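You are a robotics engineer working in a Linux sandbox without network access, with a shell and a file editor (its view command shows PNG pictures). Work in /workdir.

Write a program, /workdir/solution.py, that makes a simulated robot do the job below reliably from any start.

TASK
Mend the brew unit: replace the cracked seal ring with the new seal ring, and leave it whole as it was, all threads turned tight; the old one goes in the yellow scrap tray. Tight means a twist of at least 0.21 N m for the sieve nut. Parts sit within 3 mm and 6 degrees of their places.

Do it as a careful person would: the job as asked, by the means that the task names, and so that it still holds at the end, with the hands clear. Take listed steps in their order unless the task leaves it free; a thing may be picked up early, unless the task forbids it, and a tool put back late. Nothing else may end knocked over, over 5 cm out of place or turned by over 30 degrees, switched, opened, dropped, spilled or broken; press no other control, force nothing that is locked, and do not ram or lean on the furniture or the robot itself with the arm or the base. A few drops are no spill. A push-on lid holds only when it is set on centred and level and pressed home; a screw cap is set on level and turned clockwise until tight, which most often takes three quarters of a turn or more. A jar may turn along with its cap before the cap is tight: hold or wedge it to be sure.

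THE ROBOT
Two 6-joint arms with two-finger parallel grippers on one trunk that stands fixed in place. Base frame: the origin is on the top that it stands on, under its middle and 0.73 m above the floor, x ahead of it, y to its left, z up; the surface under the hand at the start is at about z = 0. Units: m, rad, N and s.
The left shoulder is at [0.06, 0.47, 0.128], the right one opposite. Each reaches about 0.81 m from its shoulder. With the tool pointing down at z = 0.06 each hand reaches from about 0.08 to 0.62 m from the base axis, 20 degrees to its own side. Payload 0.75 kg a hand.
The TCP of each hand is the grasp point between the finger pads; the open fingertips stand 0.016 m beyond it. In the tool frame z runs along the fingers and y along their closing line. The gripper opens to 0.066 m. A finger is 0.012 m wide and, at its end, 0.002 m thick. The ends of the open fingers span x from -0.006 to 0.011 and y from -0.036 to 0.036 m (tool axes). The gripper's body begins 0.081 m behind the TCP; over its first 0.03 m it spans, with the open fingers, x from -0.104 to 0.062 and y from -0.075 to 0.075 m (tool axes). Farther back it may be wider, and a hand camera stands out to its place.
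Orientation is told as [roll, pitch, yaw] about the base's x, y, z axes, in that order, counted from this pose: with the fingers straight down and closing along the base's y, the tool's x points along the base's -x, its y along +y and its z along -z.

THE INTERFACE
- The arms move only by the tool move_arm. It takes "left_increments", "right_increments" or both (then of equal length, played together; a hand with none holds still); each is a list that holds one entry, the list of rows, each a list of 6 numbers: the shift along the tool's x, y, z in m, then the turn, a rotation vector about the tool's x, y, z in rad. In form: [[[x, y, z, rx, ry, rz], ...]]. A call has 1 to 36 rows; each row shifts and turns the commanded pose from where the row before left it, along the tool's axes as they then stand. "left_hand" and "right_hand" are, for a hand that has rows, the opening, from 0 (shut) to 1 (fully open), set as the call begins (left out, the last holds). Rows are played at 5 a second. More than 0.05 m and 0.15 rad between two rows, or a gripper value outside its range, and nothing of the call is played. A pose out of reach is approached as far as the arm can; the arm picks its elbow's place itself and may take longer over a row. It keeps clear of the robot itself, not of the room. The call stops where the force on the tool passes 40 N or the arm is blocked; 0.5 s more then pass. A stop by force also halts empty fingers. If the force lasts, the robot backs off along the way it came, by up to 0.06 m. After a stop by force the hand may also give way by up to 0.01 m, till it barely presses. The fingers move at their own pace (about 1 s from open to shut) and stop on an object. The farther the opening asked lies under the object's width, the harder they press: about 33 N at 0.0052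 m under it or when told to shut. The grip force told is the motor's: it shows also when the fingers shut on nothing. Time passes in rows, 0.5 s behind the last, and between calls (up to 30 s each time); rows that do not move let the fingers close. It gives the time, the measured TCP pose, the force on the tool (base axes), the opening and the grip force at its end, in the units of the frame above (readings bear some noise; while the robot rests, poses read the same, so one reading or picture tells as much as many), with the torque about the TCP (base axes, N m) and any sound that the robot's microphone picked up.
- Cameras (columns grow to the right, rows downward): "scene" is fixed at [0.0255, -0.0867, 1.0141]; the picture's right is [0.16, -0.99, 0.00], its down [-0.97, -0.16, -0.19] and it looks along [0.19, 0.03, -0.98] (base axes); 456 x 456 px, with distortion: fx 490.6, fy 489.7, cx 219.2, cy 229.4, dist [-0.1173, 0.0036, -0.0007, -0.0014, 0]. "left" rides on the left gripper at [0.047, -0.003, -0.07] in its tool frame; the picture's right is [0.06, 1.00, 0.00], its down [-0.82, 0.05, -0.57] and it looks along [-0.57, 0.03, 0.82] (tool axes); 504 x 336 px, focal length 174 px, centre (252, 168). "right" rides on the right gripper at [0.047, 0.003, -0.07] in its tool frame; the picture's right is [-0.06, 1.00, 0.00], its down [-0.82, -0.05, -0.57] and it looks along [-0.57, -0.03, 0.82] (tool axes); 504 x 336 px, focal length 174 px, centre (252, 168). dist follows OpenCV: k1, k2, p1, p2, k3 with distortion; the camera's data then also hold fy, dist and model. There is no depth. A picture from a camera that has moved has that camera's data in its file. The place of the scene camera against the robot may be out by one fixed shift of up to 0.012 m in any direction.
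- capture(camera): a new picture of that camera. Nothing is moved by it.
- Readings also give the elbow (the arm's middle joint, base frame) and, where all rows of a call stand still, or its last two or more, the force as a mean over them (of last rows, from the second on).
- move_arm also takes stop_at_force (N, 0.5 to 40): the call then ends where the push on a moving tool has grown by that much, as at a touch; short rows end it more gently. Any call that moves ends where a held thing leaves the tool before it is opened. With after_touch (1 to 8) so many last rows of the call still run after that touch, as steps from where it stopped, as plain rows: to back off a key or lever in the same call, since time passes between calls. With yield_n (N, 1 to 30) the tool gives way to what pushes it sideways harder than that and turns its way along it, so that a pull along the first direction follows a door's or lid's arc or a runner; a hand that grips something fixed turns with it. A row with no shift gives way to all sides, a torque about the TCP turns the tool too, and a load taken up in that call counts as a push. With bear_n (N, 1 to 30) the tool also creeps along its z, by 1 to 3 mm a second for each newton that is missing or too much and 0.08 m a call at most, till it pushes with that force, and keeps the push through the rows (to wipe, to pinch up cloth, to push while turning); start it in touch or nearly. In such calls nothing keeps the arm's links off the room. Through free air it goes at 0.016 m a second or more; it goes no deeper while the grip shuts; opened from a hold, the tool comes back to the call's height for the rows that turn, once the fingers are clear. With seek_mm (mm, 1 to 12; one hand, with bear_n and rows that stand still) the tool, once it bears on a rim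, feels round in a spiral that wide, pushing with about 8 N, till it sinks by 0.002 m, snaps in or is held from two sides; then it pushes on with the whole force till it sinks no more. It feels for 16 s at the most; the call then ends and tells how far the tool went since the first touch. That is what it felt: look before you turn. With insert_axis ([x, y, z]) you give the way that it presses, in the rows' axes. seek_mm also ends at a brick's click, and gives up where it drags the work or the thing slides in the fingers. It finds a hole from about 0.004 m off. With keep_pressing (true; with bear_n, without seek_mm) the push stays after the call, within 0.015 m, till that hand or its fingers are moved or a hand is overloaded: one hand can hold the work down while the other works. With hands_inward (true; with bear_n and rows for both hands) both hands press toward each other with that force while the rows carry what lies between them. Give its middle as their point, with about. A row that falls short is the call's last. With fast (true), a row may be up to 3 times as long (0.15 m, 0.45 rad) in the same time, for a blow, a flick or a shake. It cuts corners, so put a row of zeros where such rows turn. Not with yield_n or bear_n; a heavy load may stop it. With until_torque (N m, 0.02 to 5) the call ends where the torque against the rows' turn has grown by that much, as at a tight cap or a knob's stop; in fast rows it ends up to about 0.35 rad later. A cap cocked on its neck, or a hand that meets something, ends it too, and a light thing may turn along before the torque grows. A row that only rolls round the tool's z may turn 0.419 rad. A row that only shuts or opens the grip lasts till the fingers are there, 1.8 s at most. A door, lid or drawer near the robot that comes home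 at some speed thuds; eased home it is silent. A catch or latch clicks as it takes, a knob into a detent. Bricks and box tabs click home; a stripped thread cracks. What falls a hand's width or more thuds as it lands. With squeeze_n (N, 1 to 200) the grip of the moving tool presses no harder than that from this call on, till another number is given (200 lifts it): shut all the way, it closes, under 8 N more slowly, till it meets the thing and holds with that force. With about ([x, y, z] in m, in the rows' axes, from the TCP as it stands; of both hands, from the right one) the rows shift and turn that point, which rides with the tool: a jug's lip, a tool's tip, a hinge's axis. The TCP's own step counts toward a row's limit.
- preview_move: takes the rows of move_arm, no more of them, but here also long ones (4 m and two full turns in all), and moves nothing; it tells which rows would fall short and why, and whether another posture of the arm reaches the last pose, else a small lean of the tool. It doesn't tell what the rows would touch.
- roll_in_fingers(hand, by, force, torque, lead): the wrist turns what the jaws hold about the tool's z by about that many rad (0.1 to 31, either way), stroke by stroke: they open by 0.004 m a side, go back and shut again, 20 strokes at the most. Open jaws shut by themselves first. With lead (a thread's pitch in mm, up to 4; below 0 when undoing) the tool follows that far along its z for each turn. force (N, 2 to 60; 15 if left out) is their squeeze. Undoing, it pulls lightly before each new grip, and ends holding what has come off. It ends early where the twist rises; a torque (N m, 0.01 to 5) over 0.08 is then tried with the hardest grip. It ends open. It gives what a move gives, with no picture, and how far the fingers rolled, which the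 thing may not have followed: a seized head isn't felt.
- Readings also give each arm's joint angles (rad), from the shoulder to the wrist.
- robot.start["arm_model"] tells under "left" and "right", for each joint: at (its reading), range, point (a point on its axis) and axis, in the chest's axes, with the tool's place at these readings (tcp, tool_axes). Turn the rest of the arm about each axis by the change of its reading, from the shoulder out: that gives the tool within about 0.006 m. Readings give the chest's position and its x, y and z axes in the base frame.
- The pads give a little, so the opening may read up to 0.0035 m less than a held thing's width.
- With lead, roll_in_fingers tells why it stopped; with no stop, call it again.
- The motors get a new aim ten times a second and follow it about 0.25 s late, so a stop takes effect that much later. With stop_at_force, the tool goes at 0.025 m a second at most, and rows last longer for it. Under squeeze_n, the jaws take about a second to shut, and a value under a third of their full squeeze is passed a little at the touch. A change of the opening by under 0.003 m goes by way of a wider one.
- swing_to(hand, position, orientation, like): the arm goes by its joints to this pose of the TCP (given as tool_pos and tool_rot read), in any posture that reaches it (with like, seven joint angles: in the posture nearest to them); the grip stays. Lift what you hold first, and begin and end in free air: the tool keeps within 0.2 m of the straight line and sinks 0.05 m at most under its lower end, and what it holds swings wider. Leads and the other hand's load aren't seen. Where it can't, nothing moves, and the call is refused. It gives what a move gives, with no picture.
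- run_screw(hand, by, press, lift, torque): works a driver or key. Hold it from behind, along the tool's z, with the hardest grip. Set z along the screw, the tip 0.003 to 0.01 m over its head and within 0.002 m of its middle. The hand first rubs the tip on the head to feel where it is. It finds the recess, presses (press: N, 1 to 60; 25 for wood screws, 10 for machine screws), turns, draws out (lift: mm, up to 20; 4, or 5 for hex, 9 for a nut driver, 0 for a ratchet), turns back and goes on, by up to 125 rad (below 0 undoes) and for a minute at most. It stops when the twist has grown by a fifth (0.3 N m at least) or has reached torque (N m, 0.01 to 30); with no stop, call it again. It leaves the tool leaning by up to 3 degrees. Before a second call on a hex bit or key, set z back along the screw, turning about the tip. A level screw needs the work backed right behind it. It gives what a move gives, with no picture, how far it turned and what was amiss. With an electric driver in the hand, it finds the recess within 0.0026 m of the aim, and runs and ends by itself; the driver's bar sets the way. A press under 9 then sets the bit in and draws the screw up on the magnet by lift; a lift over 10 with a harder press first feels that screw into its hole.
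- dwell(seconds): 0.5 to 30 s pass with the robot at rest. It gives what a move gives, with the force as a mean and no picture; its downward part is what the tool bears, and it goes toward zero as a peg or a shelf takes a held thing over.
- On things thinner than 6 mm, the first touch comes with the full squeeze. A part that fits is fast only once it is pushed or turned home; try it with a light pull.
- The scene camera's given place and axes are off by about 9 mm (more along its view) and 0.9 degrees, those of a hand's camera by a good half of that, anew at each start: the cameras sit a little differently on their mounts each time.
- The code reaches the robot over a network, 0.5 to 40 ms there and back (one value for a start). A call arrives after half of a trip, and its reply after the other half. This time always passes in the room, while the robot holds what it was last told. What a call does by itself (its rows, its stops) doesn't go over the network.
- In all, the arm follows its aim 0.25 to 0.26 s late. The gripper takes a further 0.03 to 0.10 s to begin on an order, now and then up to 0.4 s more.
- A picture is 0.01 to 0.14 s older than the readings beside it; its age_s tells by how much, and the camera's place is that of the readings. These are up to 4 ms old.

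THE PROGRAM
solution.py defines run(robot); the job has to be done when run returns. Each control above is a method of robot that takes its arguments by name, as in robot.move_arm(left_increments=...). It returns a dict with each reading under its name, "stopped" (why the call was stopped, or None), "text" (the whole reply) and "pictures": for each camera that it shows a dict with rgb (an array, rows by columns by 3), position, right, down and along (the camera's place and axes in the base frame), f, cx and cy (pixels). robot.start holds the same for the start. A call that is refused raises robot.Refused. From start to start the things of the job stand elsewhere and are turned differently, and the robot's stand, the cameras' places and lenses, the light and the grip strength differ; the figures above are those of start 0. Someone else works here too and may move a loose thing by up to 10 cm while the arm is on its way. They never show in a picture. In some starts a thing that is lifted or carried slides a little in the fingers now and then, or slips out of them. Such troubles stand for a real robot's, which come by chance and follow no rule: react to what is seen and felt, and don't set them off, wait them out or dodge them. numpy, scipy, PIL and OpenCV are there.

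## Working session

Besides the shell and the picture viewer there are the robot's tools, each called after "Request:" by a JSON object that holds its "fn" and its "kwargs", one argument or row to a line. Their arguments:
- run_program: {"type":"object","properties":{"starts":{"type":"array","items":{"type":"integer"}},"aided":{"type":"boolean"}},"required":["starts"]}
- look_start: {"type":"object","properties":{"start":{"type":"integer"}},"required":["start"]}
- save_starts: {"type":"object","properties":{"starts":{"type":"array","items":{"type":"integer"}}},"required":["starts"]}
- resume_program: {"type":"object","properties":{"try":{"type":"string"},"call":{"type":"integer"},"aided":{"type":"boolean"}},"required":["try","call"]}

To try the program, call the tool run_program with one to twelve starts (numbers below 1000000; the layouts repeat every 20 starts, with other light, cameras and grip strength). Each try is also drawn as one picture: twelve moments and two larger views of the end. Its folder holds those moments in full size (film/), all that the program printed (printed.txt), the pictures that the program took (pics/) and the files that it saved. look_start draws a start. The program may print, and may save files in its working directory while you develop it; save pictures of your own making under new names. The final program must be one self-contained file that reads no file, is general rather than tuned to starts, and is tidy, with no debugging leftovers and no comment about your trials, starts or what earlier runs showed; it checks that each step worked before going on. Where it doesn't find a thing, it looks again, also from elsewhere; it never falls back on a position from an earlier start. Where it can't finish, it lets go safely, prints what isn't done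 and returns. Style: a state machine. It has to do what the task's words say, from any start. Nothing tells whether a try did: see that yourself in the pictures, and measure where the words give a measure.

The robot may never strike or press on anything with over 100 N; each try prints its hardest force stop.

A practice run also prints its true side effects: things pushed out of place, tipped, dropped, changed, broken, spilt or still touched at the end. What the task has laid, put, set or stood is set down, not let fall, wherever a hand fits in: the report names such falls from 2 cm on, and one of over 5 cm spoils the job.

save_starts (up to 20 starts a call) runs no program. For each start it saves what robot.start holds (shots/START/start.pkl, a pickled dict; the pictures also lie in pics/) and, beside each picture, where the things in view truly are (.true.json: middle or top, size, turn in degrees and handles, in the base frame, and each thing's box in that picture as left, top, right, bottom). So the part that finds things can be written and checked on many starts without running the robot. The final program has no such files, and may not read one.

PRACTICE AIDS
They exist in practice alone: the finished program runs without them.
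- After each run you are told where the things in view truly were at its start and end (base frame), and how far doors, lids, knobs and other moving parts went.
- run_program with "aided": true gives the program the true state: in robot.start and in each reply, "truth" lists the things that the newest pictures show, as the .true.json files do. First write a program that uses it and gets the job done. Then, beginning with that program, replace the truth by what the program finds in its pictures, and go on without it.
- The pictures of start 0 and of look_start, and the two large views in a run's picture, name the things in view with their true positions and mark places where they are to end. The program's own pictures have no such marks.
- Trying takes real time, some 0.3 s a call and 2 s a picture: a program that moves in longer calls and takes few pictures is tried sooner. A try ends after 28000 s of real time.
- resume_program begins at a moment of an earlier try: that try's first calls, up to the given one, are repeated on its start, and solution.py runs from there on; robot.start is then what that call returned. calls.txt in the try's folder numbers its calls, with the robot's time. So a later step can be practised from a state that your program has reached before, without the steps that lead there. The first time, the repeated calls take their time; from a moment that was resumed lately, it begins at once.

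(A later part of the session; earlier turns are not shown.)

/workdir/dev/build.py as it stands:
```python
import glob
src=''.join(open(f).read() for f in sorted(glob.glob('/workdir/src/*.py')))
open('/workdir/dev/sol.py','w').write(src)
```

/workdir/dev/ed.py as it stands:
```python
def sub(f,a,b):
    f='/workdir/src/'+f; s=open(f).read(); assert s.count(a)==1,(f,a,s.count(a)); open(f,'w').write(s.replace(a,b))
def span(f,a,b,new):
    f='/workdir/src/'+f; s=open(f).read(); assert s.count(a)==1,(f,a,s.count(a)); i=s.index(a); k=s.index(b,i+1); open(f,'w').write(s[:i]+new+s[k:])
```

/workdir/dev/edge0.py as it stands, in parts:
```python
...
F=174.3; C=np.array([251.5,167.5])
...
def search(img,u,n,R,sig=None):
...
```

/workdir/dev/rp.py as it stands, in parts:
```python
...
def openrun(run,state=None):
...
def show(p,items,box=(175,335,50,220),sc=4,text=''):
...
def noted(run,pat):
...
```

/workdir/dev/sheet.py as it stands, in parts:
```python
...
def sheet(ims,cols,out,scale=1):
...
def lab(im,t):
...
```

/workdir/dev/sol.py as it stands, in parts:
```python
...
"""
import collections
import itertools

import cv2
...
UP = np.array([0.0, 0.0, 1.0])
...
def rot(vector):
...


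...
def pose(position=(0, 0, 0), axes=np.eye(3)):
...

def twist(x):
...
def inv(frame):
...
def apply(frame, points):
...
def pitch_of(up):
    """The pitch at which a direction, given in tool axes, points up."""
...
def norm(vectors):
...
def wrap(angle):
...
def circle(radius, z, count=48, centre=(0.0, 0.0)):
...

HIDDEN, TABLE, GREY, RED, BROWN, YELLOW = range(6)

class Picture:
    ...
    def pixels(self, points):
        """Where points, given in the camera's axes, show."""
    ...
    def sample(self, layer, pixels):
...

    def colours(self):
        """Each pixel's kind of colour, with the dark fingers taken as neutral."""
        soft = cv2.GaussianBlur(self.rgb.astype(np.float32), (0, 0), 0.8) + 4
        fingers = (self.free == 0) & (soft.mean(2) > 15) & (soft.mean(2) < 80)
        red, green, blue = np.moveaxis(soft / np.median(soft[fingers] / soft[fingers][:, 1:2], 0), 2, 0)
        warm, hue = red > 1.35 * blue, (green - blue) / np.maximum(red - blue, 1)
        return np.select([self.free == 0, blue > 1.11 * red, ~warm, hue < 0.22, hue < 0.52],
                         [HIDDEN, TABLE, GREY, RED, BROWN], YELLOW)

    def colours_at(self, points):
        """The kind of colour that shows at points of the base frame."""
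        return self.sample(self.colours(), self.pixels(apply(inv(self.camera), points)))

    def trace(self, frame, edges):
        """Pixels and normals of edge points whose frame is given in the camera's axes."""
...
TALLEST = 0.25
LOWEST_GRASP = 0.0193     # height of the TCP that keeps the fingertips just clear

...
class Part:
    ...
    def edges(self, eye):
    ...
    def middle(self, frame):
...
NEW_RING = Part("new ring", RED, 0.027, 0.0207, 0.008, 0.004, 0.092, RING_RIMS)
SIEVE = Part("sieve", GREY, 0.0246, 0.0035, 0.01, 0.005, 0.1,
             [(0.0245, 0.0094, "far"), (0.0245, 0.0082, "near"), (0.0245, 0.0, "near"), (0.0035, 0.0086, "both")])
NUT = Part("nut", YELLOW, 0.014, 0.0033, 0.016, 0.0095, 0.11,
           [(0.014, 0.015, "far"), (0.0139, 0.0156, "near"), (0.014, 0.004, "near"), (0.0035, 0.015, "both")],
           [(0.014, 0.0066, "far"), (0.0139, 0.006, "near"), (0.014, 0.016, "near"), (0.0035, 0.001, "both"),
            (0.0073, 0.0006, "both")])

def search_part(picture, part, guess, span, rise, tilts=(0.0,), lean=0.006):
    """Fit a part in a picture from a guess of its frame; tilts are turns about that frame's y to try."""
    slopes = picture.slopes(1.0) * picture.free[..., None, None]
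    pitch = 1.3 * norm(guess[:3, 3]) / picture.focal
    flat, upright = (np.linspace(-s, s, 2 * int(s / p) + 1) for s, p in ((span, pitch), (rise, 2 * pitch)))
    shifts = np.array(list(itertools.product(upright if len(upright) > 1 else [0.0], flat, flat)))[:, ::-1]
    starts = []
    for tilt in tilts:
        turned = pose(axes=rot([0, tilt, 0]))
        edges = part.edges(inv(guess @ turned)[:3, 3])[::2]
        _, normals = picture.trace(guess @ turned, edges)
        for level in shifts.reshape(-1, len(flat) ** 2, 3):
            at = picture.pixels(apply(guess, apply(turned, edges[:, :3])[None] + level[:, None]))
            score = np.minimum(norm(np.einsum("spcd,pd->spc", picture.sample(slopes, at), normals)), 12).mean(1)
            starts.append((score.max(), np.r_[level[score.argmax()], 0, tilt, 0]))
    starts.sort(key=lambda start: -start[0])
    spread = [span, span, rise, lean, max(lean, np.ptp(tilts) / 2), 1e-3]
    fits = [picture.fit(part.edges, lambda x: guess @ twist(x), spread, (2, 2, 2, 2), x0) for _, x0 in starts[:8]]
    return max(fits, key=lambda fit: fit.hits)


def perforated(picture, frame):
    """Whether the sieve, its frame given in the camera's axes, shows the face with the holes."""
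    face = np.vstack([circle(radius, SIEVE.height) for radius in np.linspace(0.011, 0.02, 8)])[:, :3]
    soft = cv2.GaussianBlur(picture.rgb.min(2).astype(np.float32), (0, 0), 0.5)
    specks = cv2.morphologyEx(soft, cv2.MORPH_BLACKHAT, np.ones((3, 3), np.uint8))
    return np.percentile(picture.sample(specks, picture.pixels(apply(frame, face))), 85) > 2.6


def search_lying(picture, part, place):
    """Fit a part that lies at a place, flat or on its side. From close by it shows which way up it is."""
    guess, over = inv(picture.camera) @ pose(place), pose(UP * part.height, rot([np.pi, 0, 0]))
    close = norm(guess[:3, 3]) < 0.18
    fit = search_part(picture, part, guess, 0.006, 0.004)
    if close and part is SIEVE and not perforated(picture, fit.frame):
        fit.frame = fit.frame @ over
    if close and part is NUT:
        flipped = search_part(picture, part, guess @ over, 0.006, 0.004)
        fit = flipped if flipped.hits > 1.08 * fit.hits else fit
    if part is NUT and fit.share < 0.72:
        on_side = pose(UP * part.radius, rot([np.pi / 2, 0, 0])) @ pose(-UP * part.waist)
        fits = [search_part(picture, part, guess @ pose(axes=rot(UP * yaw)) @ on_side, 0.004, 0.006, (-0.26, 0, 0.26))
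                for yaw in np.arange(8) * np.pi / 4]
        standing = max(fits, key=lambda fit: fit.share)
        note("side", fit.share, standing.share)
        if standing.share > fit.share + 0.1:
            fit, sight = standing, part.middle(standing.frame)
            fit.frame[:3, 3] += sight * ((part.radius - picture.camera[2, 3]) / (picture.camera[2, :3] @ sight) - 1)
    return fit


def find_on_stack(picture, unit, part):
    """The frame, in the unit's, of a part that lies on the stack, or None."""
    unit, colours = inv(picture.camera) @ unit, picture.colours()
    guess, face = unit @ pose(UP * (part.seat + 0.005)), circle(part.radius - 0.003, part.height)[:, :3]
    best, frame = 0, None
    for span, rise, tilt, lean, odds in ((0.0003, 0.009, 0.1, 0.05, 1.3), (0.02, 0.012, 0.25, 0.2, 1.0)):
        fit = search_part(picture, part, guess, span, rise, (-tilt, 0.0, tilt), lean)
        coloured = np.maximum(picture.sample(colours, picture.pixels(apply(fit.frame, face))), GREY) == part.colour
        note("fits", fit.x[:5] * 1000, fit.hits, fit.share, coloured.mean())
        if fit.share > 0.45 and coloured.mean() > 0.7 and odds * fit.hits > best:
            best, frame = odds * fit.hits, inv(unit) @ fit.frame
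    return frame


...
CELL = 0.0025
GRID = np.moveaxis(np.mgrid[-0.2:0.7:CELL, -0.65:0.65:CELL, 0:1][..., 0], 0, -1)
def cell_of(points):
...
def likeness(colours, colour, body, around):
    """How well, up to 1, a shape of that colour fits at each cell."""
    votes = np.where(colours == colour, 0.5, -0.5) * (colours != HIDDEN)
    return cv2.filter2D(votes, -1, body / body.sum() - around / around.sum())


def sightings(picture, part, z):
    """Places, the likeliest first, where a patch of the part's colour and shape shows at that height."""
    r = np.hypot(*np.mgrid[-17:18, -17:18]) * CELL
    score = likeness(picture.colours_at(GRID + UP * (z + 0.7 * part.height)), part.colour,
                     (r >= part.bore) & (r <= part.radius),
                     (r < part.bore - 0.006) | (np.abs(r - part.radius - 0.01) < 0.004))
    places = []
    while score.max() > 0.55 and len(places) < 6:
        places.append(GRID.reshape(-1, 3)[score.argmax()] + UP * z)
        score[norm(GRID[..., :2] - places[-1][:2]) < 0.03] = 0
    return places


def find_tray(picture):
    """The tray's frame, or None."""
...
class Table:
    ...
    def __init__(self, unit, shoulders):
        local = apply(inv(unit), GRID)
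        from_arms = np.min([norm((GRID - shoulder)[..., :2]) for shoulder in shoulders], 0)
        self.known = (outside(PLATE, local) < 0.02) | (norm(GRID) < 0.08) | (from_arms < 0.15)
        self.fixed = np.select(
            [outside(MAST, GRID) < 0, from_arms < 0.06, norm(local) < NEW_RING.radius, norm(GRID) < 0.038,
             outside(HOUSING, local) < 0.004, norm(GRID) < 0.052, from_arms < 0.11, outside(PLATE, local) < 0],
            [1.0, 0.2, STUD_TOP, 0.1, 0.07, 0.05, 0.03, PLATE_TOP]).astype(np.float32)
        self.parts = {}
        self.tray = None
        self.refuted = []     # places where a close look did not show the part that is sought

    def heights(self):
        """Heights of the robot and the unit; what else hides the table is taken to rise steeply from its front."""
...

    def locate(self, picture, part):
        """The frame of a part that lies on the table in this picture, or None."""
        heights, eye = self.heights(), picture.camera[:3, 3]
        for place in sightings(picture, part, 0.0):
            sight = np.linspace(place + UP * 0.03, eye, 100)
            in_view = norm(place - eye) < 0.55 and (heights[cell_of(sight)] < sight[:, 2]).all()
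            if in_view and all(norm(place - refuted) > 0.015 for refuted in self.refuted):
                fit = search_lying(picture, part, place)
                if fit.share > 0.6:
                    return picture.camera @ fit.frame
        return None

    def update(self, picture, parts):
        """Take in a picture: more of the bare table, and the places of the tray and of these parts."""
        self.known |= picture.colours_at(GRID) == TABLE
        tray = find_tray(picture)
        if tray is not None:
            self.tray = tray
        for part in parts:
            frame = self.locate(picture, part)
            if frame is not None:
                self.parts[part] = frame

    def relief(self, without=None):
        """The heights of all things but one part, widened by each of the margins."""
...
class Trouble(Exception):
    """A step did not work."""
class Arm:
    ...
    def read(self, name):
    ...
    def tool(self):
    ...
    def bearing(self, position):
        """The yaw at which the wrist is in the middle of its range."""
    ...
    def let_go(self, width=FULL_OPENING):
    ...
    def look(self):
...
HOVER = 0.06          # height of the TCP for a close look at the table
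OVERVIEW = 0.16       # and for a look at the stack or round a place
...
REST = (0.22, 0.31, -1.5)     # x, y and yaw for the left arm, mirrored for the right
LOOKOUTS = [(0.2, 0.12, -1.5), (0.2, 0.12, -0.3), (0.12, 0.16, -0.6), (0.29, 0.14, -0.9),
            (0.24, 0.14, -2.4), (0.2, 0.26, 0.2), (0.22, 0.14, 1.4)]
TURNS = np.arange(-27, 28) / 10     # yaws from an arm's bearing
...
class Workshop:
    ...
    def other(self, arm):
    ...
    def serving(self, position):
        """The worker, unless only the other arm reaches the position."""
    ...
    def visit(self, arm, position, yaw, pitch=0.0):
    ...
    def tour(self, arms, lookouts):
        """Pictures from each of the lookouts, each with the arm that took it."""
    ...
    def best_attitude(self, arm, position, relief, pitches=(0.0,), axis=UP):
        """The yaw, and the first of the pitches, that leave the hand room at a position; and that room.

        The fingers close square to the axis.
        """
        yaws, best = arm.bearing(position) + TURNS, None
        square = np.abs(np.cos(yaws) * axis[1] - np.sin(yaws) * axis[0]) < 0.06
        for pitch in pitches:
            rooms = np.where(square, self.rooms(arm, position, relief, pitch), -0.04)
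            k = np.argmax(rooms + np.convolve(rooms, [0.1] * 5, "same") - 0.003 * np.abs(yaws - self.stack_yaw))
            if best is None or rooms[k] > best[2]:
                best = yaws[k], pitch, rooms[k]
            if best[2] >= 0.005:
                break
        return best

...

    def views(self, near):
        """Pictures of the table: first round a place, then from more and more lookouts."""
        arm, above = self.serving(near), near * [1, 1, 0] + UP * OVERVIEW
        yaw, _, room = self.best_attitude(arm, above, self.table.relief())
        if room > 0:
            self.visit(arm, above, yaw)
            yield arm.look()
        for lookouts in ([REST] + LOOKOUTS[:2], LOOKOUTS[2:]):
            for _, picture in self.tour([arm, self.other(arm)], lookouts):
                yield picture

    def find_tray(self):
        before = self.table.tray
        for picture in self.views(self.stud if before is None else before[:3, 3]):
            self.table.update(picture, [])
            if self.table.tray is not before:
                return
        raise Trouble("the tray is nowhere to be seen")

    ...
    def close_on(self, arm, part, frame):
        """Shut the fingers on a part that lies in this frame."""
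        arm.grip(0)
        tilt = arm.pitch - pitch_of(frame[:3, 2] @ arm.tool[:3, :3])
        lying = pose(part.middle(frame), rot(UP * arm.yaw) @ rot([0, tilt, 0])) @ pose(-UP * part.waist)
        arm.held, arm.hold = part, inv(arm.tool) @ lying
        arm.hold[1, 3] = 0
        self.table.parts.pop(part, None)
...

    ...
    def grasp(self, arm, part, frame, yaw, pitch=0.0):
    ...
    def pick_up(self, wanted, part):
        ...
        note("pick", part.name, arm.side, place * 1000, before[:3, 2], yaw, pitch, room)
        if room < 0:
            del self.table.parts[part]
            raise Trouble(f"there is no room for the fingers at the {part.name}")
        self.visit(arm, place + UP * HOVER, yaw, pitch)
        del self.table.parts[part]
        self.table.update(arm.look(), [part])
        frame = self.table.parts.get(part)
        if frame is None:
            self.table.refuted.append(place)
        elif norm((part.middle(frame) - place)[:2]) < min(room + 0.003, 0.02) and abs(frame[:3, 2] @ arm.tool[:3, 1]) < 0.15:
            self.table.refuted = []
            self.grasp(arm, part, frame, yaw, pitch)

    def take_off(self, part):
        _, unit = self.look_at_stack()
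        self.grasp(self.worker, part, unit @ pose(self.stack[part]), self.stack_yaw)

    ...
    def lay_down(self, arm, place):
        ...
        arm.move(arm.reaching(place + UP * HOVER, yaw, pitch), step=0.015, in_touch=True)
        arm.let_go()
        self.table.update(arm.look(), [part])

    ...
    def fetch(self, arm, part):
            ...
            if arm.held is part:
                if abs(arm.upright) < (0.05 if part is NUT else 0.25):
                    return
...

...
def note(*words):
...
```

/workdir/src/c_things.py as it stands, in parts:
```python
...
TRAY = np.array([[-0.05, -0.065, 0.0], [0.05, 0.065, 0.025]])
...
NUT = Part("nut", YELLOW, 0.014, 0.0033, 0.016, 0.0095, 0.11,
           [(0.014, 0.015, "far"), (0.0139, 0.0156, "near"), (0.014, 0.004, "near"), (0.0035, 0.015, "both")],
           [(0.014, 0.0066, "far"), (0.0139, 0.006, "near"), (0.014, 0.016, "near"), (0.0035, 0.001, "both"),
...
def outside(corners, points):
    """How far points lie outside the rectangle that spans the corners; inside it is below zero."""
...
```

View /workdir/v/s.png

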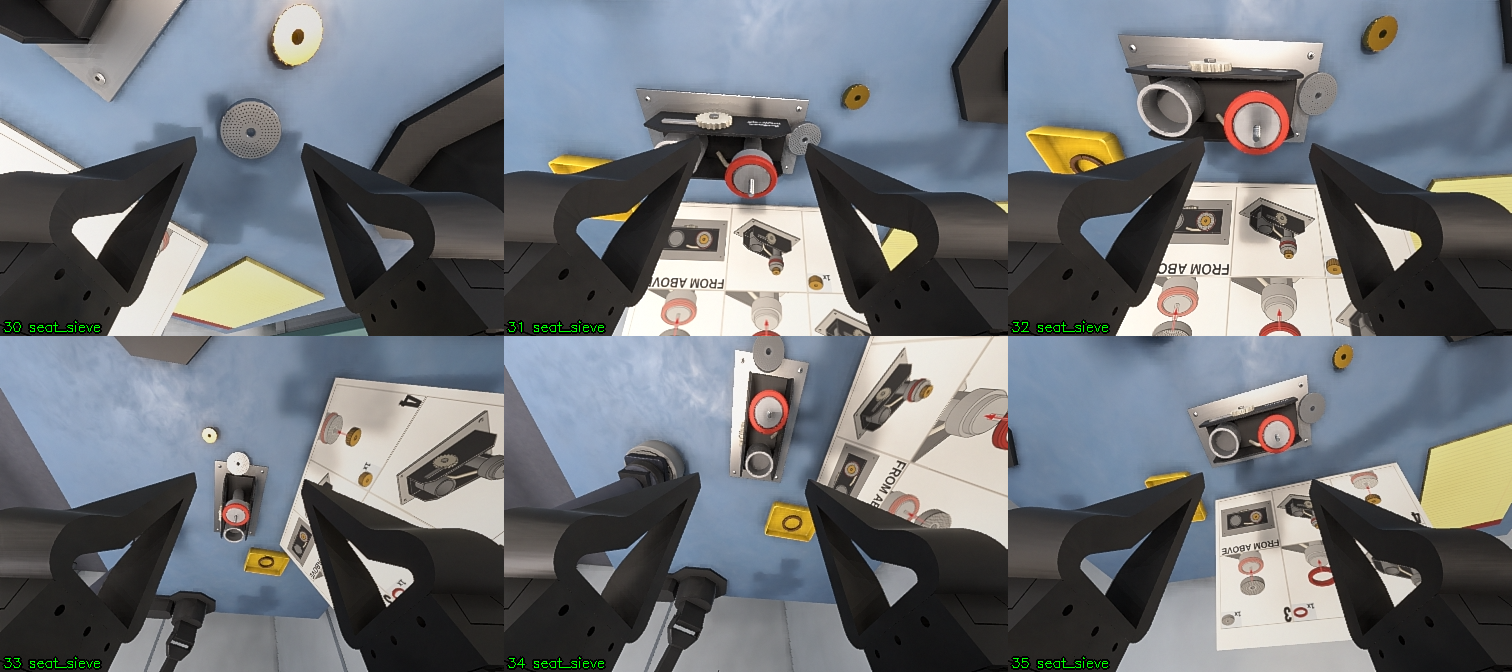

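```bash
cd /workdir/dev && cat > t7.py <<'E'
from rp import *
import sol
ims=[]
for run,part,idx,c in (('034_start9',SIEVE,range(31,38),[.208,.212,0]),('034_start7',NEW_RING,range(23,28),[.203,.238,0])):
  j,log,pic=openrun(run); c=np.array(c)
  for i in idx:
    a,p=pic(i)
    r = np.hypot(*np.mgrid[-17:18, -17:18]) * CELL
    sc= likeness(p.colours_at(GRID + UP * (0.7 * part.height)), part.colour,(r >= part.bore) & (r <= part.radius),(r < part.bore - 0.006) | (np.abs(r - part.radius - 0.01) < 0.004))
    near=norm(GRID-c)<0.012
    h=j.table.heights(); sight=np.linspace(c+UP*.03,p.camera[:3,3],100)
    g=inv(p.camera)@pose(c)
    f=search_part(p,part,g,.008,.004); t=search_part(p,part,g@pose(UP*.005),.008,.005,(0,),0.15); T=p.camera@t.frame
    print(i,round(a.tool[2,3],2),'like',round(sc[near].max(),2),'sighted',[round(norm(s-c)*1000) for s in sightings(p,part,0)],'view',(h[cell_of(sight)]<sight[:,2]).all(),'level',round(f.share,2),'tilted',round(t.share,2),part.middle(T)*1000,T[:2,2]*100)
    u=np.clip(p.pixels(t.frame[:3,3]).astype(int),50,[450,280]); ims.append(show(p,[(t.frame,part.edges(inv(t.frame)[:3,3]))],box=(u[0]-50,u[0]+50,u[1]-50,u[1]+50),sc=3,text=str(i)))
sheet([ims[k] for k in (1,2,5,8,9)],5,'/workdir/v/s.png')
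E
python3 t7.py
```

```text
31 0.16 like 0.41 sighted [109, 195] view True level 0.55 tilted 0.88 [208.1 213.8   9.4] [-2.5 22.2]
32 0.16 like 0.55 sighted [85, 5] view True level 0.63 tilted 0.64 [207.5 213.6   6.1] [-10.5  -0.8]
33 0.29 like 0.49 sighted [150, 222] view True level 0.8 tilted 1.0 [206.4 211.8   8.2] [ 0.9 28.7]
34 0.29 like 0.33 sighted [83, 51] view True level 0.85 tilted 0.87 [207.4 213.4  10.5] [ 2.6 -3.3]
35 0.29 like 0.58 sighted [76, 489, 5] view True level 0.78 tilted 0.76 [208.1 214.    5.9] [-12.2  -1.6]
36 0.06 like 0.49 sighted [857] view True level 0.53 tilted 0.83 [207.3 212.1   9.9] [-0.2 20.5]
37 0.16 like 0.51 sighted [126] view True level 0.74 tilted 0.82 [207.5 213.5   5.7] [-5.1 22.6]
23 0.16 like 0.99 sighted [3] view True level 0.76 tilted 0.85 [204.  237.2  10.1] [  3.1 -11.4]
24 0.16 like 0.83 sighted [3] view True level 0.67 tilted 0.83 [204.  236.8  12.5] [ 4.2 -8.8]
25 0.06 like 0.99 sighted [1] view True level 0.62 tilted 0.75 [203.  235.8  12.6] [ 18.9 -11.3]
26 0.16 like 1.0 sighted [4] view True level 0.87 tilted 0.92 [203.3 236.   10.9] [  6.8 -14.1]
27 0.29 like 0.97 sighted [6] view True level 0.85 tilted 0.87 [201.2 233.7   4.5] [  9.4 -10.4]
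```

View /workdir/v/s.png

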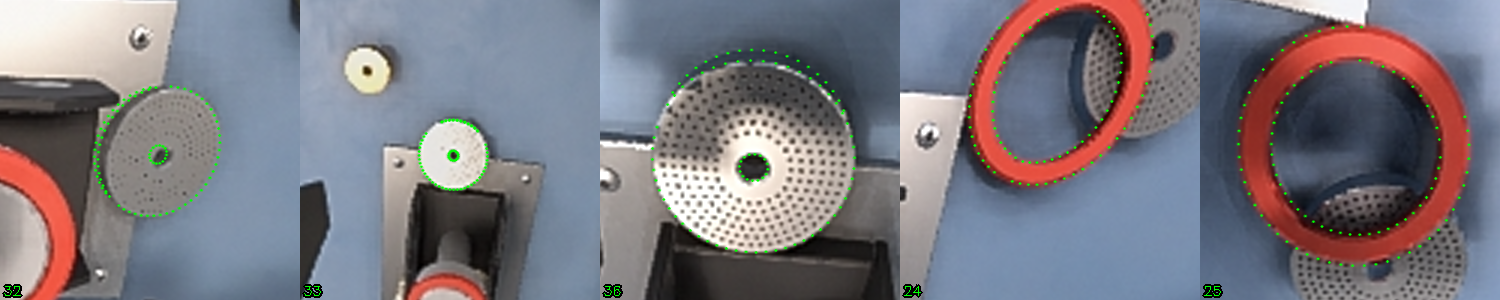

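```bash
cd /workdir/dev && python3 - <<'E'
from ed import *
sub('a_geom.py','import collections\n','import collections\nimport functools\n')
sub('b_edges.py','HIDDEN, TABLE, GREY, RED, BROWN, YELLOW = range(6)','HIDDEN, GLARE, TABLE, GREY, RED, BROWN, YELLOW = range(7)')
sub('b_edges.py','    def colours(self):','    @functools.cached_property\n    def colours(self):')
sub('b_edges.py','''np.select([self.free == 0, blue > 1.11 * red, ~warm, hue < 0.22, hue < 0.52],
                         [HIDDEN, TABLE,''','''np.select([self.free == 0, soft.min(2) > 225, blue > 1.11 * red, ~warm, hue < 0.22, hue < 0.52],
                         [HIDDEN, GLARE, TABLE,''')
sub('b_edges.py','''np.select([self.free == 0, soft.min(2) > 225, blue > 1.11 * red, ~warm, hue < 0.22, hue < 0.52],
                         [HIDDEN, GLARE, TABLE, GREY''','''np.select([self.free == 0, blue > 1.11 * red, ~warm & (soft[..., 0] > 252), ~warm, hue < 0.22, hue < 0.52],
                         [HIDDEN, TABLE, GLARE, GREY''')
sub('b_edges.py','self.sample(self.colours(), ','self.sample(self.colours, ')
span('c_things.py','def search_part(','def perforated(','''def search_part(picture, part, guess, span, rise, tilts=(0.0,), lean=0.006):
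    """Fit a part in a picture from a guess of its frame; tilts are turns about that frame's y to try."""
    slopes = picture.slopes(1.0) * picture.free[..., None, None]
    pitch = 1.3 * norm(guess[:3, 3]) / picture.focal
    flat, upright = (np.linspace(-s, s, 2 * int(s / p) + 1) for s, p in ((span, pitch), (rise, 2 * pitch)))
    shifts = np.array(list(itertools.product(upright if len(upright) > 1 else [0.0], flat, flat)))[:, ::-1]

    def frame_of(x):
        return guess @ pose(UP * part.waist) @ twist(x) @ pose(-UP * part.waist)

    starts = []
    for tilt in tilts:
        frame = frame_of([0, 0, 0, 0, tilt, 0])
        edges = part.edges(inv(frame)[:3, 3])[::2]
        _, normals = picture.trace(frame, edges)
        for level in shifts.reshape(-1, len(flat) ** 2, 3):
            at = picture.pixels(apply(frame, edges[:, :3])[None] + (level @ guess[:3, :3].T)[:, None])
            score = np.minimum(norm(np.einsum("spcd,pd->spc", picture.sample(slopes, at), normals)), 12).mean(1)
            starts.append((score.max(), np.r_[level[score.argmax()], 0, tilt, 0]))
    starts.sort(key=lambda start: -start[0])
    spread = [span, span, rise, lean, max(lean, *np.abs(tilts)), 1e-3]
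    return max((picture.fit(part.edges, frame_of, spread, (2, 2, 2, 2), x) for _, x in starts[:8]), key=lambda fit: fit.hits)


def tinted(picture, part, frame, z):
    """What share of a part shows, at that height, a colour that it can have."""
    shown = picture.sample(picture.colours, picture.pixels(apply(frame, circle(part.radius - 0.003, z)[:, :3])))
    return np.isin(shown, [part.colour, GLARE] + [TABLE] * (part.colour == GREY)).mean()


''')
span('c_things.py','def search_lying(','def find_on_stack(','''def search_lying(picture, part, place):
    """The frame of a part that lies at a place, flat or not, or None. Which way up it is shows only from close by."""
    seen, sight = inv(picture.camera), picture.camera[:3, 3] - place
    over = pose(UP * part.height, rot([np.pi, 0, 0]))
    fit = search_part(picture, part, seen @ pose(place), 0.007, 0.005)
    if part is NUT and norm(sight) < NEAR:
        flipped = search_part(picture, part, seen @ pose(place) @ over, 0.007, 0.005)
        fit = flipped if flipped.hits > 1.08 * fit.hits else fit
    least, level = 0.6, fit.share
    for tilt in (0.2, 0.45, 0.75, 1.1, np.pi / 2) if norm(sight) < NEAR else ():
        if fit.share > 0.8 - 0.06 * tilt:
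            break
        lift = part.radius * np.sin(tilt) - part.waist * (1 - np.cos(tilt))
        for yaw in np.linspace(0, 2 * np.pi, 4 + int(8 * np.sin(tilt)), endpoint=False):
            guess = seen @ pose(place + sight * lift / sight[2], rot(UP * yaw))
            leaning = search_part(picture, part, guess, 0.006 + 0.008 * np.sin(tilt), 0.004, (tilt,), 0.15)
            if leaning.share > max(fit.share, level + 0.08):
                fit, least = leaning, 0.64
    note("lying", part.name, place[:2] * 1000, level, fit.share, (picture.camera @ fit.frame)[:3, 2] * 100, tinted(picture, part, fit.frame, part.waist))
    if fit.share < least or fit.hits < 30 or tinted(picture, part, fit.frame, part.waist) < 0.5:
        return None
    frame = picture.camera @ fit.frame
    if norm(sight) > CLOSE:
        return pose(part.middle(frame) * [1, 1, 0])
    return frame @ over if part is SIEVE and not perforated(picture, fit.frame) else frame


''')
sub('c_things.py','''    unit, colours = inv(picture.camera) @ unit, picture.colours()
    guess, face = unit @ pose(UP * (part.seat + 0.005)), circle(part.radius - 0.003, part.height)[:, :3]
''','''    unit = inv(picture.camera) @ unit
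    guess = unit @ pose(UP * (part.seat + 0.005))
''')
span('c_things.py','        coloured = np.maximum(','            best, frame = odds','''        note("fits", fit.x[:5] * 1000, fit.hits, fit.share, tinted(picture, part, fit.frame, part.height))
        if fit.share > 0.45 and tinted(picture, part, fit.frame, part.height) > 0.7 and odds * fit.hits > best:
''')
sub('c_things.py','''LOWEST_GRASP =''','''CLOSE, NEAR = 0.18, 0.3   # from how far a camera tells how a part lies, and makes out one that is not flat
LOWEST_GRASP =''')
sub('c_things.py','* (colours != HIDDEN)','* (colours > GLARE)')
sub('c_things.py','''    score = likeness(picture.colours_at(GRID + UP * (z + 0.7 * part.height)), part.colour,
                     (r >= part.bore) & (r <= part.radius),
                     (r < part.bore - 0.006) | (np.abs(r - part.radius - 0.01) < 0.004))
    places = []
    while score.max() > 0.55 and len(places) < 6:
''','''    colours = picture.colours_at(GRID + UP * (z + 0.7 * part.height))
    score = likeness(np.where(colours == GLARE, GREY, colours) if part is SIEVE else colours, part.colour,
                     (r >= part.bore) & (r <= part.radius),
                     (r < part.bore - 0.006) | (np.abs(r - part.radius - 0.01) < 0.004))
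    score[score < np.where(norm(GRID - picture.camera[:3, 3]) < NEAR, 0.3, 0.55)] = 0
    places = []
    while score.max() > 0 and len(places) < 6:
''')
span('c_things.py','    def locate(self, picture, part):','    def update(','''    def locate(self, picture, part, expected=()):
        """The frame of a part that lies on the table in this picture, or None."""
        heights, eye = self.heights(), picture.camera[:3, 3]
        places = sightings(picture, part, 0.0)
        for wanted in expected:
            places.sort(key=lambda place: norm(place - wanted))
            places.insert(sum(norm(place - wanted) < 0.02 for place in places), wanted)
        for place in places:
            sight = np.linspace(place + UP * 0.03, eye, 100)
            in_view = norm(place - eye) < 0.55 and (heights[cell_of(sight)] < sight[:, 2]).all()
            if in_view and sum(norm(place - refuted) < 0.015 for refuted in self.refuted) < 2:
                frame = search_lying(picture, part, place)
                if frame is not None:
                    return frame
        return None

''')
sub('c_things.py','def update(self, picture, parts):','def update(self, picture, parts, expected=()):')
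sub('c_things.py','frame = self.locate(picture, part)','frame = self.locate(picture, part, expected)')
sub('c_things.py','# places where a close look did not show the part that is sought','# places where the part that is sought could not be had')
sub('e_job.py','''        The fingers close square to the axis.
        """
        yaws, best = arm.bearing(position) + TURNS, None
        square = np.abs(np.cos(yaws) * axis[1] - np.sin(yaws) * axis[0]) < 0.06
        for pitch in pitches:
            rooms = np.where(square, self.rooms(arm, position, relief, pitch), -0.04)
            k = np.argmax(rooms + np.convolve(rooms, [0.1] * 5, "same") - 0.003 * np.abs(yaws - self.stack_yaw))
''','''        The fingers close as square to the axis as they can. After a look in vain another yaw is favoured.
        """
        yaws, best = arm.bearing(position) + TURNS, None
        skews = np.abs(np.cos(yaws) * axis[1] - np.sin(yaws) * axis[0])
        costs = 0.1 * skews + 0.003 * np.abs(yaws - self.stack_yaw - wrap(2.0 * len(self.table.refuted)))
        for pitch in pitches:
            rooms = np.where(skews < 0.2, self.rooms(arm, position, relief, pitch), -0.04)
            k = np.argmax(rooms + np.convolve(rooms, [0.1] * 5, "same") - costs)
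''')
sub('e_job.py','''        tilt = arm.pitch - pitch_of(frame[:3, 2] @ arm.tool[:3, :3])
        lying = pose(part.middle(frame), rot(UP * arm.yaw) @ rot([0, tilt, 0])) @ pose(-UP * part.waist)
''','''        axis = frame[:3, 2] @ arm.tool[:3, :3]
        tilt, skew = arm.pitch - pitch_of(axis), axis[1] * (abs(axis[1]) > 0.07)
        lying = pose(part.middle(frame), rot(UP * arm.yaw) @ rot([0, tilt, 0]) @ rot([-skew, 0, 0])) @ pose(-UP * part.waist)
''')
span('e_job.py','        if room < 0:\n            del self.table.parts[part]','    def take_off(','''        if room < 0:
            del self.table.parts[part]
            self.table.refuted.append(place)
            raise Trouble(f"there is no room for the fingers at the {part.name}")
        self.visit(arm, place + UP * HOVER, yaw, pitch)
        del self.table.parts[part]
        self.table.update(arm.look(), [part], [place])
        frame = self.table.parts.get(part)
        if frame is None:
            self.table.refuted.append(place)
        elif norm((part.middle(frame) - place)[:2]) < min(room + 0.003, 0.02) and abs(frame[:3, 2] @ arm.tool[:3, 1]) < 0.25:
            self.table.refuted = []
            self.grasp(arm, part, frame, yaw, pitch)

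''')
sub('e_job.py','''        arm.let_go()
        self.table.update(arm.look(), [part])''','''        arm.let_go()
        self.table.update(arm.look(), [part], [place])''')
sub('e_job.py','if abs(arm.upright) < (0.05 if part is NUT else 0.25):','if abs(arm.upright) < (0.05 if part is NUT else 0.25) and abs(arm.hold[1, 2]) < 0.05:')
span('e_job.py','    def views(self, near):','    def find_tray(self):','''    def overviews(self, places):
        for place in places:
            arm, above = self.serving(place), place * [1, 1, 0] + UP * OVERVIEW
            yaw, _, room = self.best_attitude(arm, above, self.table.relief())
            if room > 0:
                self.visit(arm, above, yaw)
                yield arm.look()

    def views(self, near):
        """Pictures of the table: from over a place, from the first lookouts, from round the unit, from the others."""
        arms = [self.serving(near), self.other(self.serving(near))]
        round_unit = apply(self.survey.unit, [[0, 0.09, 0], [0.08, 0, 0], [-0.08, 0, 0], [0, -0.16, 0]])
        for places, lookouts in (([near], [REST] + LOOKOUTS[:2]), (round_unit, LOOKOUTS[2:])):
            yield from self.overviews(places)
            for _, picture in self.tour(arms, lookouts):
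                yield picture

''')
E
python3 build.py
cat > t8.py <<'E'
from rp import *
import sol,time,sys
V='-v' in sys.argv
sol.note=lambda *w: V and print('      ',*[round(float(x),2) if isinstance(x,float) else x for x in w])
for run,part,idx in (('034_start9',SIEVE,range(31,38)),('034_start7',NEW_RING,range(23,28)),('033_start9',NUT,range(13,22)),('033_start9',SIEVE,range(2,11))):
  j,log,pic=openrun(run); j.table.refuted=[]
  for i in idx:
    a,p=pic(i); t=time.time(); F=j.table.locate(p,part)
    print(i,part.name,round(a.tool[2,3],2),None if F is None else (part.middle(F)*1000,(F[:3,2]*100).round()),round(time.time()-t,1))
E
python3 t8.py | sed 's/array//g'
```

```text
31 sieve 0.16 (([182.4,  40.6,   5. ]), ([  0.,   0., 100.])) 0.6
32 sieve 0.16 (([207.7, 214.2,   5. ]), ([  0.,   0., 100.])) 0.2
33 sieve 0.29 None 0.1
34 sieve 0.29 None 0.1
35 sieve 0.29 (([208.2, 214.5,   5. ]), ([  0.,   0., 100.])) 0.1
36 sieve 0.06 (([207.3, 211.9,   9.7]), ([ 1., 21., 98.])) 0.2
37 sieve 0.16 (([207. , 213.5,   5. ]), ([  0.,   0., 100.])) 0.3
23 new ring 0.16 (([204.1, 237.2,   4. ]), ([  0.,   0., 100.])) 0.1
24 new ring 0.16 (([203.9, 237.2,   4. ]), ([  0.,   0., 100.])) 0.1
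25 new ring 0.06 (([202.5, 234.8,  11.2]), ([  2., -43.,  90.])) 0.4
26 new ring 0.16 (([203.4, 236.2,   4. ]), ([  0.,   0., 100.])) 0.1
27 new ring 0.29 (([200.8, 231.5,   4. ]), ([  0.,   0., 100.])) 0.0
13 nut 0.06 (([ 85.3, 241.7,  10.4]), ([76., 65., -3.])) 1.0
14 nut 0.06 (([ 86.3, 242. ,  11.7]), ([-80., -59.,   4.])) 1.0
15 nut 0.06 (([ 86.3, 240.9,  11.5]), ([-80., -59.,   3.])) 1.0
16 nut 0.06 None 2.7
17 nut 0.06 (([ 89.4, 242.2,  10.5]), ([56., 82.,  9.])) 1.0
18 nut 0.06 (([ 88.3, 241.7,   9.5]), ([-76., -65.,   3.])) 1.0
19 nut 0.16 None 0.9
20 nut 0.29 None 0.0
21 nut 0.29 None 0.1
2 sieve 0.06 (([250.3, 360.3,   4.2]), ([  -0.,    0., -100.])) 0.1
3 sieve 0.06 (([249.1, 360.1,   4.8]), ([  -0.,   -0., -100.])) 0.1
4 sieve 0.06 (([249.3, 359.8,   4.4]), ([  -0.,   -0., -100.])) 0.1
5 sieve 0.06 (([249.9, 359.9,   4.9]), ([   0.,   -0., -100.])) 0.1
6 sieve 0.06 (([250.1, 359.9,   4.3]), ([   0.,   -0., -100.])) 0.1
7 sieve 0.06 (([250.2, 360.8,   4.5]), ([  -0.,   -0., -100.])) 0.1
8 sieve 0.06 (([250. , 361. ,   4.2]), ([   0.,   -0., -100.])) 0.1
9 sieve 0.16 (([250.7, 359.9,   5. ]), ([  0.,   0., 100.])) 0.1
10 sieve 0.29 (([250.7, 362.8,   5. ]), ([  0.,   0., 100.])) 0.1
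```

```bash
cd /workdir/dev && python3 t8.py -v | sed 's/array//g' | grep -B3 -E "^(31|25|16|19|21) " | cut -c1-130
cat > t9.py <<'E'
from rp import *
ims=[]
j,log,pic=openrun('034_start7')
L=open('/workdir/runs/034_start7/notes.txt').read().split('\n')
print('\n'.join(l[:150] for l in L if re.search('(grasp|held|lay|stack) new',l)))
for i in [22,25]+noted('034_start7','(grasp|held) new ring')[1:3]:
    a,p=pic(i); ims.append(lab(cv2.resize(p.rgb[80:220,180:330],None,fx=2.6,fy=2.6,interpolation=cv2.INTER_CUBIC),str(i)))
j,log,pic=openrun('034_start2')
for i in noted('034_start2','(grasp|held) new ring')[:3]+noted('034_start2','stack new ring'):
    a,p=pic(i); ims.append(lab(cv2.resize(p.rgb[80:220,180:330],None,fx=2.6,fy=2.6,interpolation=cv2.INTER_CUBIC),'s2 '+str(i)))
sheet(ims,4,'/workdir/v/s.png')
E
python3 t9.py
```

```text
       lying sieve [172.5  20. ] 0.27 0.76 [94.4  0.1 33. ] 1.0
31 sieve 0.16 (([182.4,  40.6,   5. ]), ([  0.,   0., 100.])) 0.6
--
       lying new ring [205. 240.] 0.62 0.79 [  2.  -10.7  99.4] 0.79
24 new ring 0.16 (([203.9, 237.2,   4. ]), ([  0.,   0., 100.])) 0.1
       lying new ring [202.5 237.5] 0.59 0.79 [  2.  -42.9  90.3] 1.0
25 new ring 0.06 (([202.5, 234.8,  11.2]), ([  2., -43.,  90.])) 0.4
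--
       lying nut [ 87.5 237.5] 0.52 0.63 [-79.5 -59.5  12. ] 0.88
       lying nut [150.  227.5] 0.14 0.65 [88.4  1.5 46.8] 0.0
       lying nut [ 40.  212.5] 0.24 0.73 [ 97.4   3.8 -22.3] 0.0
16 nut 0.06 None 2.5
--
18 nut 0.06 (([ 88.3, 241.7,   9.5]), ([-76., -65.,   3.])) 1.0
       lying nut [ 85. 240.] 0.6 0.73 [-3.7 12.3 99.2] 0.44
       lying nut [ 15. 165.] 0.19 0.32 [35.5 -1.7 93.5] 0.0
19 nut 0.16 None 0.8
20 nut 0.29 None 0.0
       lying nut [ 85.  242.5] 0.55 0.55 [ -0.1  -0.1 100. ] 0.65
21 nut 0.29 None 0.0
c137 p22 t251 grasp new ring [ 0.6 -0.4 -0.1] 
c146 p23 t269 stack new ring None 
c194 p43 t384 stack new ring None 
c201 p45 t396 grasp new ring [ 0.4  0.6 -0.6] 
c205 p46 t404 held new ring [ 0.6  0.7 -0.3] 70 0.67 [  -0.1    0.7   -1.7    2.3 -176. ] 81 | new(257, 141, 132, 171)
c208 p47 t407 held new ring [-0.3 -0.4  1. ] 71 0.69 [  0.    0.1   0.2   2.1 -18.4] 68 | new(260, 140, 109, 175)
c210 p48 t410 held new ring [0.  0.  0.5] 85 0.83 [ 0.  -0.   0.4  4.8 -7.5] 84 | new(260, 140, 98, 176)
c214 p49 t415 stack new ring [-0.  -0.2 92.4  0.7 31.5] 
```

View /workdir/v/s.png

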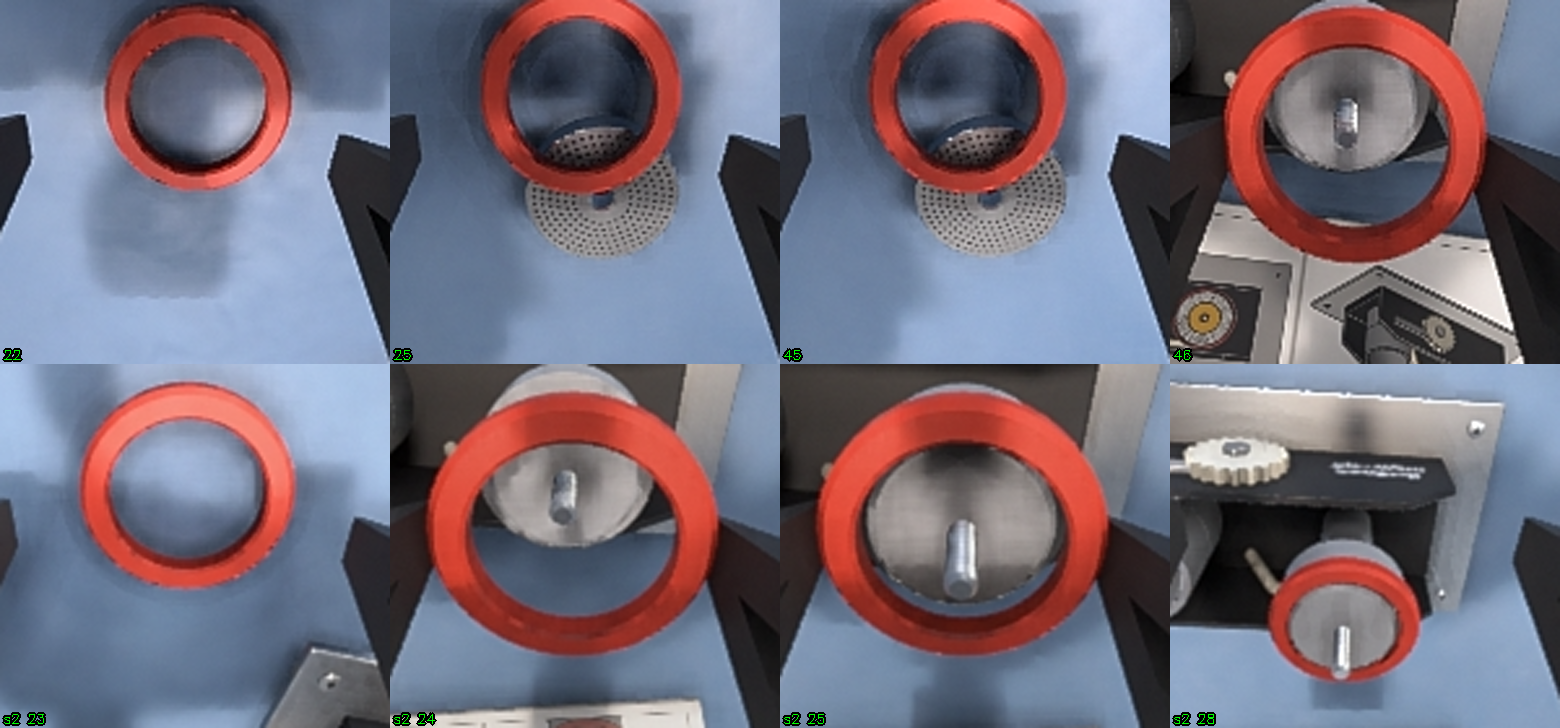

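```bash
cd /workdir/dev && python3 - <<'E'
from ed import *
span('c_things.py','def search_lying(','def find_on_stack(','''def search_lying(picture, part, place):
    """The frame of a part that lies at a place, flat or not, or None. Which way up it is shows only from close by."""
    seen, sight = inv(picture.camera), picture.camera[:3, 3] - place
    over = pose(UP * part.height, rot([np.pi, 0, 0]))

    def merit(fit):
        return fit.share * (fit.hits > 30) * (tinted(picture, part, fit.frame, part.waist) > 0.55)

    fit = search_part(picture, part, seen @ pose(place), 0.007, 0.005)
    if part is NUT and norm(sight) < NEAR:
        flipped = search_part(picture, part, seen @ pose(place) @ over, 0.007, 0.005)
        fit = flipped if flipped.hits > 1.08 * fit.hits else fit
    best = merit(fit)
    for tilt in (0.2, 0.45, 0.75, 1.1, np.pi / 2)[:3 if part is SIEVE else 5]:
        doubt = 0.05 + 0.1 * min(tilt, 0.45)
        if best + doubt > 0.86 or norm(sight) > NEAR:
            break
        lift = part.radius * np.sin(tilt) - part.waist * (1 - np.cos(tilt))
        for yaw in np.linspace(0, 2 * np.pi, 4 + int(8 * np.sin(tilt)), endpoint=False):
            guess = seen @ pose(place + sight * lift / sight[2], rot(UP * yaw))
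            leaning = search_part(picture, part, guess, 0.006 + 0.008 * np.sin(tilt), 0.004, (tilt,), 0.15)
            if merit(leaning) - doubt > best:
                fit, best = leaning, merit(leaning) - doubt
    frame = picture.camera @ fit.frame
    note("lying", part.name, place[:2] * 1000, best, frame[:3, 2] * 100)
    if best < (0.5 if part is NUT else 0.6):
        return None
    if norm(sight) > CLOSE:
        return pose(part.middle(frame) * [1, 1, 0])
    return frame @ over if part is SIEVE and not perforated(picture, fit.frame) else frame


''')
E
python3 build.py; python3 t4.py | awk '{print $3,$7,$8,$NF}' | tr '\n' ';'; echo
python3 - <<'E'
from ed import *
sub('c_things.py','(0.014, 0.004, "near")','(0.014, 0.0055, "near")')
E
python3 build.py; python3 t4.py | awk '{print $3,$7,$8,$NF}' | tr '\n' ';'; echo; python3 t8.py | sed 's/array//g' | head -21
```

```text
0 0.85 -1.0 0.75;180 0.75 -5.1 1.31;180 0.7 -5.6 1.58;180 0.67 -5.4 1.7;180 0.77 -7.0 1.41;180 0.68 -4.1 1.6;180 0.73 -6.9 1.24;0 0.89 -0.6 0.91;0 0.84 0.4 0.79;0 0.86 -1.3 0.83;0 0.9 -1.9 0.74;0 0.85 -1.0 0.89;0 0.92 -0.5 0.74;0 0.86 -2.9 0.74;0 0.82 -4.1 0.75;0 0.94 0.7 0.75;0 0.89 2.1 0.88;0 0.85 -1.4 0.77;0 0.82 -0.7 0.78;180 0.66 -6.2 1.71;0 0.88 2.1 0.82;0 0.95 -0.4 0.71;0 0.87 -1.2 0.91;0 0.81 -1.0 0.84;0 0.89 -0.7 0.91;
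0 0.87 0.2 0.74;180 0.79 -5.3 1.25;180 0.75 -4.4 1.48;180 0.75 -3.9 1.52;180 0.73 -4.7 1.47;180 0.73 -3.7 1.5;180 0.71 -6.4 1.3;0 0.86 1.2 0.93;0 0.84 1.1 0.79;0 0.79 0.6 0.9;0 0.84 -1.9 0.79;0 0.81 -0.1 0.94;0 0.89 -0.1 0.77;0 0.81 -2.2 0.78;0 0.79 -3.0 0.78;0 0.9 1.7 0.77;0 0.84 3.0 0.94;0 0.85 -0.9 0.77;0 0.79 -0.2 0.82;180 0.69 -5.4 1.63;0 0.81 3.2 0.88;0 0.9 0.2 0.75;0 0.86 -0.2 0.93;0 0.84 0.7 0.81;0 0.88 0.1 0.93;
31 sieve 0.16 None 0.7
32 sieve 0.16 (([207.7, 214.2,   5. ]), ([  0.,   0., 100.])) 0.2
33 sieve 0.29 None 0.0
34 sieve 0.29 None 0.1
35 sieve 0.29 (([208.2, 214.5,   5. ]), ([  0.,   0., 100.])) 0.1
36 sieve 0.06 (([207.3, 211.9,   9.7]), ([ 1., 21., 98.])) 0.7
37 sieve 0.16 (([207. , 213.5,   5. ]), ([  0.,   0., 100.])) 0.1
23 new ring 0.16 (([204.1, 237.2,   4. ]), ([  0.,   0., 100.])) 0.1
24 new ring 0.16 (([203.9, 237.2,   4. ]), ([  0.,   0., 100.])) 0.9
25 new ring 0.06 (([202.5, 234.8,  11.2]), ([  2., -43.,  90.])) 2.1
26 new ring 0.16 (([203.4, 236.2,   4. ]), ([  0.,   0., 100.])) 0.1
27 new ring 0.29 (([200.8, 231.5,   4. ]), ([  0.,   0., 100.])) 0.0
13 nut 0.06 (([ 87.2, 239.7,  18.1]), ([75., 66., -1.])) 1.0
14 nut 0.06 (([ 86.3, 242. ,  11.7]), ([-80., -59.,   4.])) 0.9
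15 nut 0.06 (([ 90.1, 241.6,   8.4]), ([-57., -70.,  43.])) 1.0
16 nut 0.06 (([ 88.1, 241. ,  11.2]), ([ -2., -28.,  96.])) 0.9
17 nut 0.06 (([390.8, -91.2,   9.5]), ([  0.,   0., 100.])) 0.0
18 nut 0.06 (([ 86.6, 241.5,  14.2]), ([-76., -65.,   2.])) 0.9
19 nut 0.16 (([ 85.9, 239.3,   9.5]), ([  0.,   0., 100.])) 0.8
20 nut 0.29 None 0.0
21 nut 0.29 (([ 87.7, 243. ,   9.5]), ([  0.,   0., 100.])) 0.1
```

```bash
cd /workdir/dev && python3 - <<'E'
from ed import *
sub('c_things.py','(0.014, 0.0055, "near")','(0.014, 0.005, "near")')
sub('c_things.py','return fit.share * (fit.hits > 30) * (tinted(picture, part, fit.frame, part.waist) > 0.55)','return fit.share * (fit.hits > 30) - 0.6 * (1 - tinted(picture, part, fit.frame, part.waist))')
sub('c_things.py','[part.colour, GLARE] +','[part.colour, GLARE, HIDDEN] +')
sub('c_things.py','''            in_view = norm(place - eye) < 0.55 and (heights[cell_of(sight)] < sight[:, 2]).all()
''','''            in_view = norm(place - eye) < min(0.55, 2.5 * eye[2]) and (heights[cell_of(sight)] < sight[:, 2]).all()
            if part.colour == YELLOW and abs(outside(TRAY, apply(inv(self.tray), place))) < 0.012:
                continue
''')
E
python3 build.py; python3 t8.py -v | sed 's/array//g' | grep -A40 "^27" | cut -c1-110 | head -24
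```

```text
27 new ring 0.29 (([200.8, 231.5,   4. ]), ([  0.,   0., 100.])) 0.0
       lying nut [ 85. 240.] 0.69 [75.3 65.8 -1.2]
13 nut 0.06 (([ 87.8, 239.3,  17.5]), ([75., 66., -1.])) 0.9
       lying nut [ 85. 240.] 0.64 [-80.3 -59.4   4.3]
14 nut 0.06 (([ 86.3, 242. ,  11.7]), ([-80., -59.,   4.])) 0.9
       lying nut [ 85. 240.] 0.6 [-59.1 -68.6  42.5]
15 nut 0.06 (([ 89.5, 239.7,   3.7]), ([-59., -69.,  42.])) 1.0
       lying nut [ 87.5 237.5] 0.57 [ 81.8  56.5 -11.1]
16 nut 0.06 (([ 85. , 236.7,   8.5]), ([ 82.,  56., -11.])) 1.0
       lying nut [ 87.5 240. ] 0.47 [-82.3 -56.4  -6.3]
       lying nut [140.  272.5] -0.07 [  0.   0. 100.]
17 nut 0.06 None 1.8
       lying nut [ 90.  242.5] 0.71 [-75.2 -65.9   2.1]
18 nut 0.06 (([ 87.2, 241.5,  12.8]), ([-75., -66.,   2.])) 1.0
       lying nut [ 85. 240.] 0.79 [75.6 64.9 -8.9]
19 nut 0.16 (([ 86.5, 238.4,   9.5]), ([  0.,   0., 100.])) 0.8
20 nut 0.29 None 0.0
       lying nut [ 85.  242.5] 0.3 [ -0.1  -0.  100. ]
21 nut 0.29 None 0.1
       lying sieve [250. 360.] 0.97 [  0.  -0. 100.]
2 sieve 0.06 (([250.3, 360.3,   4.2]), ([  -0.,    0., -100.])) 0.1
       lying sieve [250.  357.5] 0.84 [  0.    0.1 100. ]
3 sieve 0.06 (([249.1, 360.1,   4.8]), ([  -0.,   -0., -100.])) 0.1
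       lying sieve [250.  357.5] 0.81 [  0.1   0.2 100. ]
```

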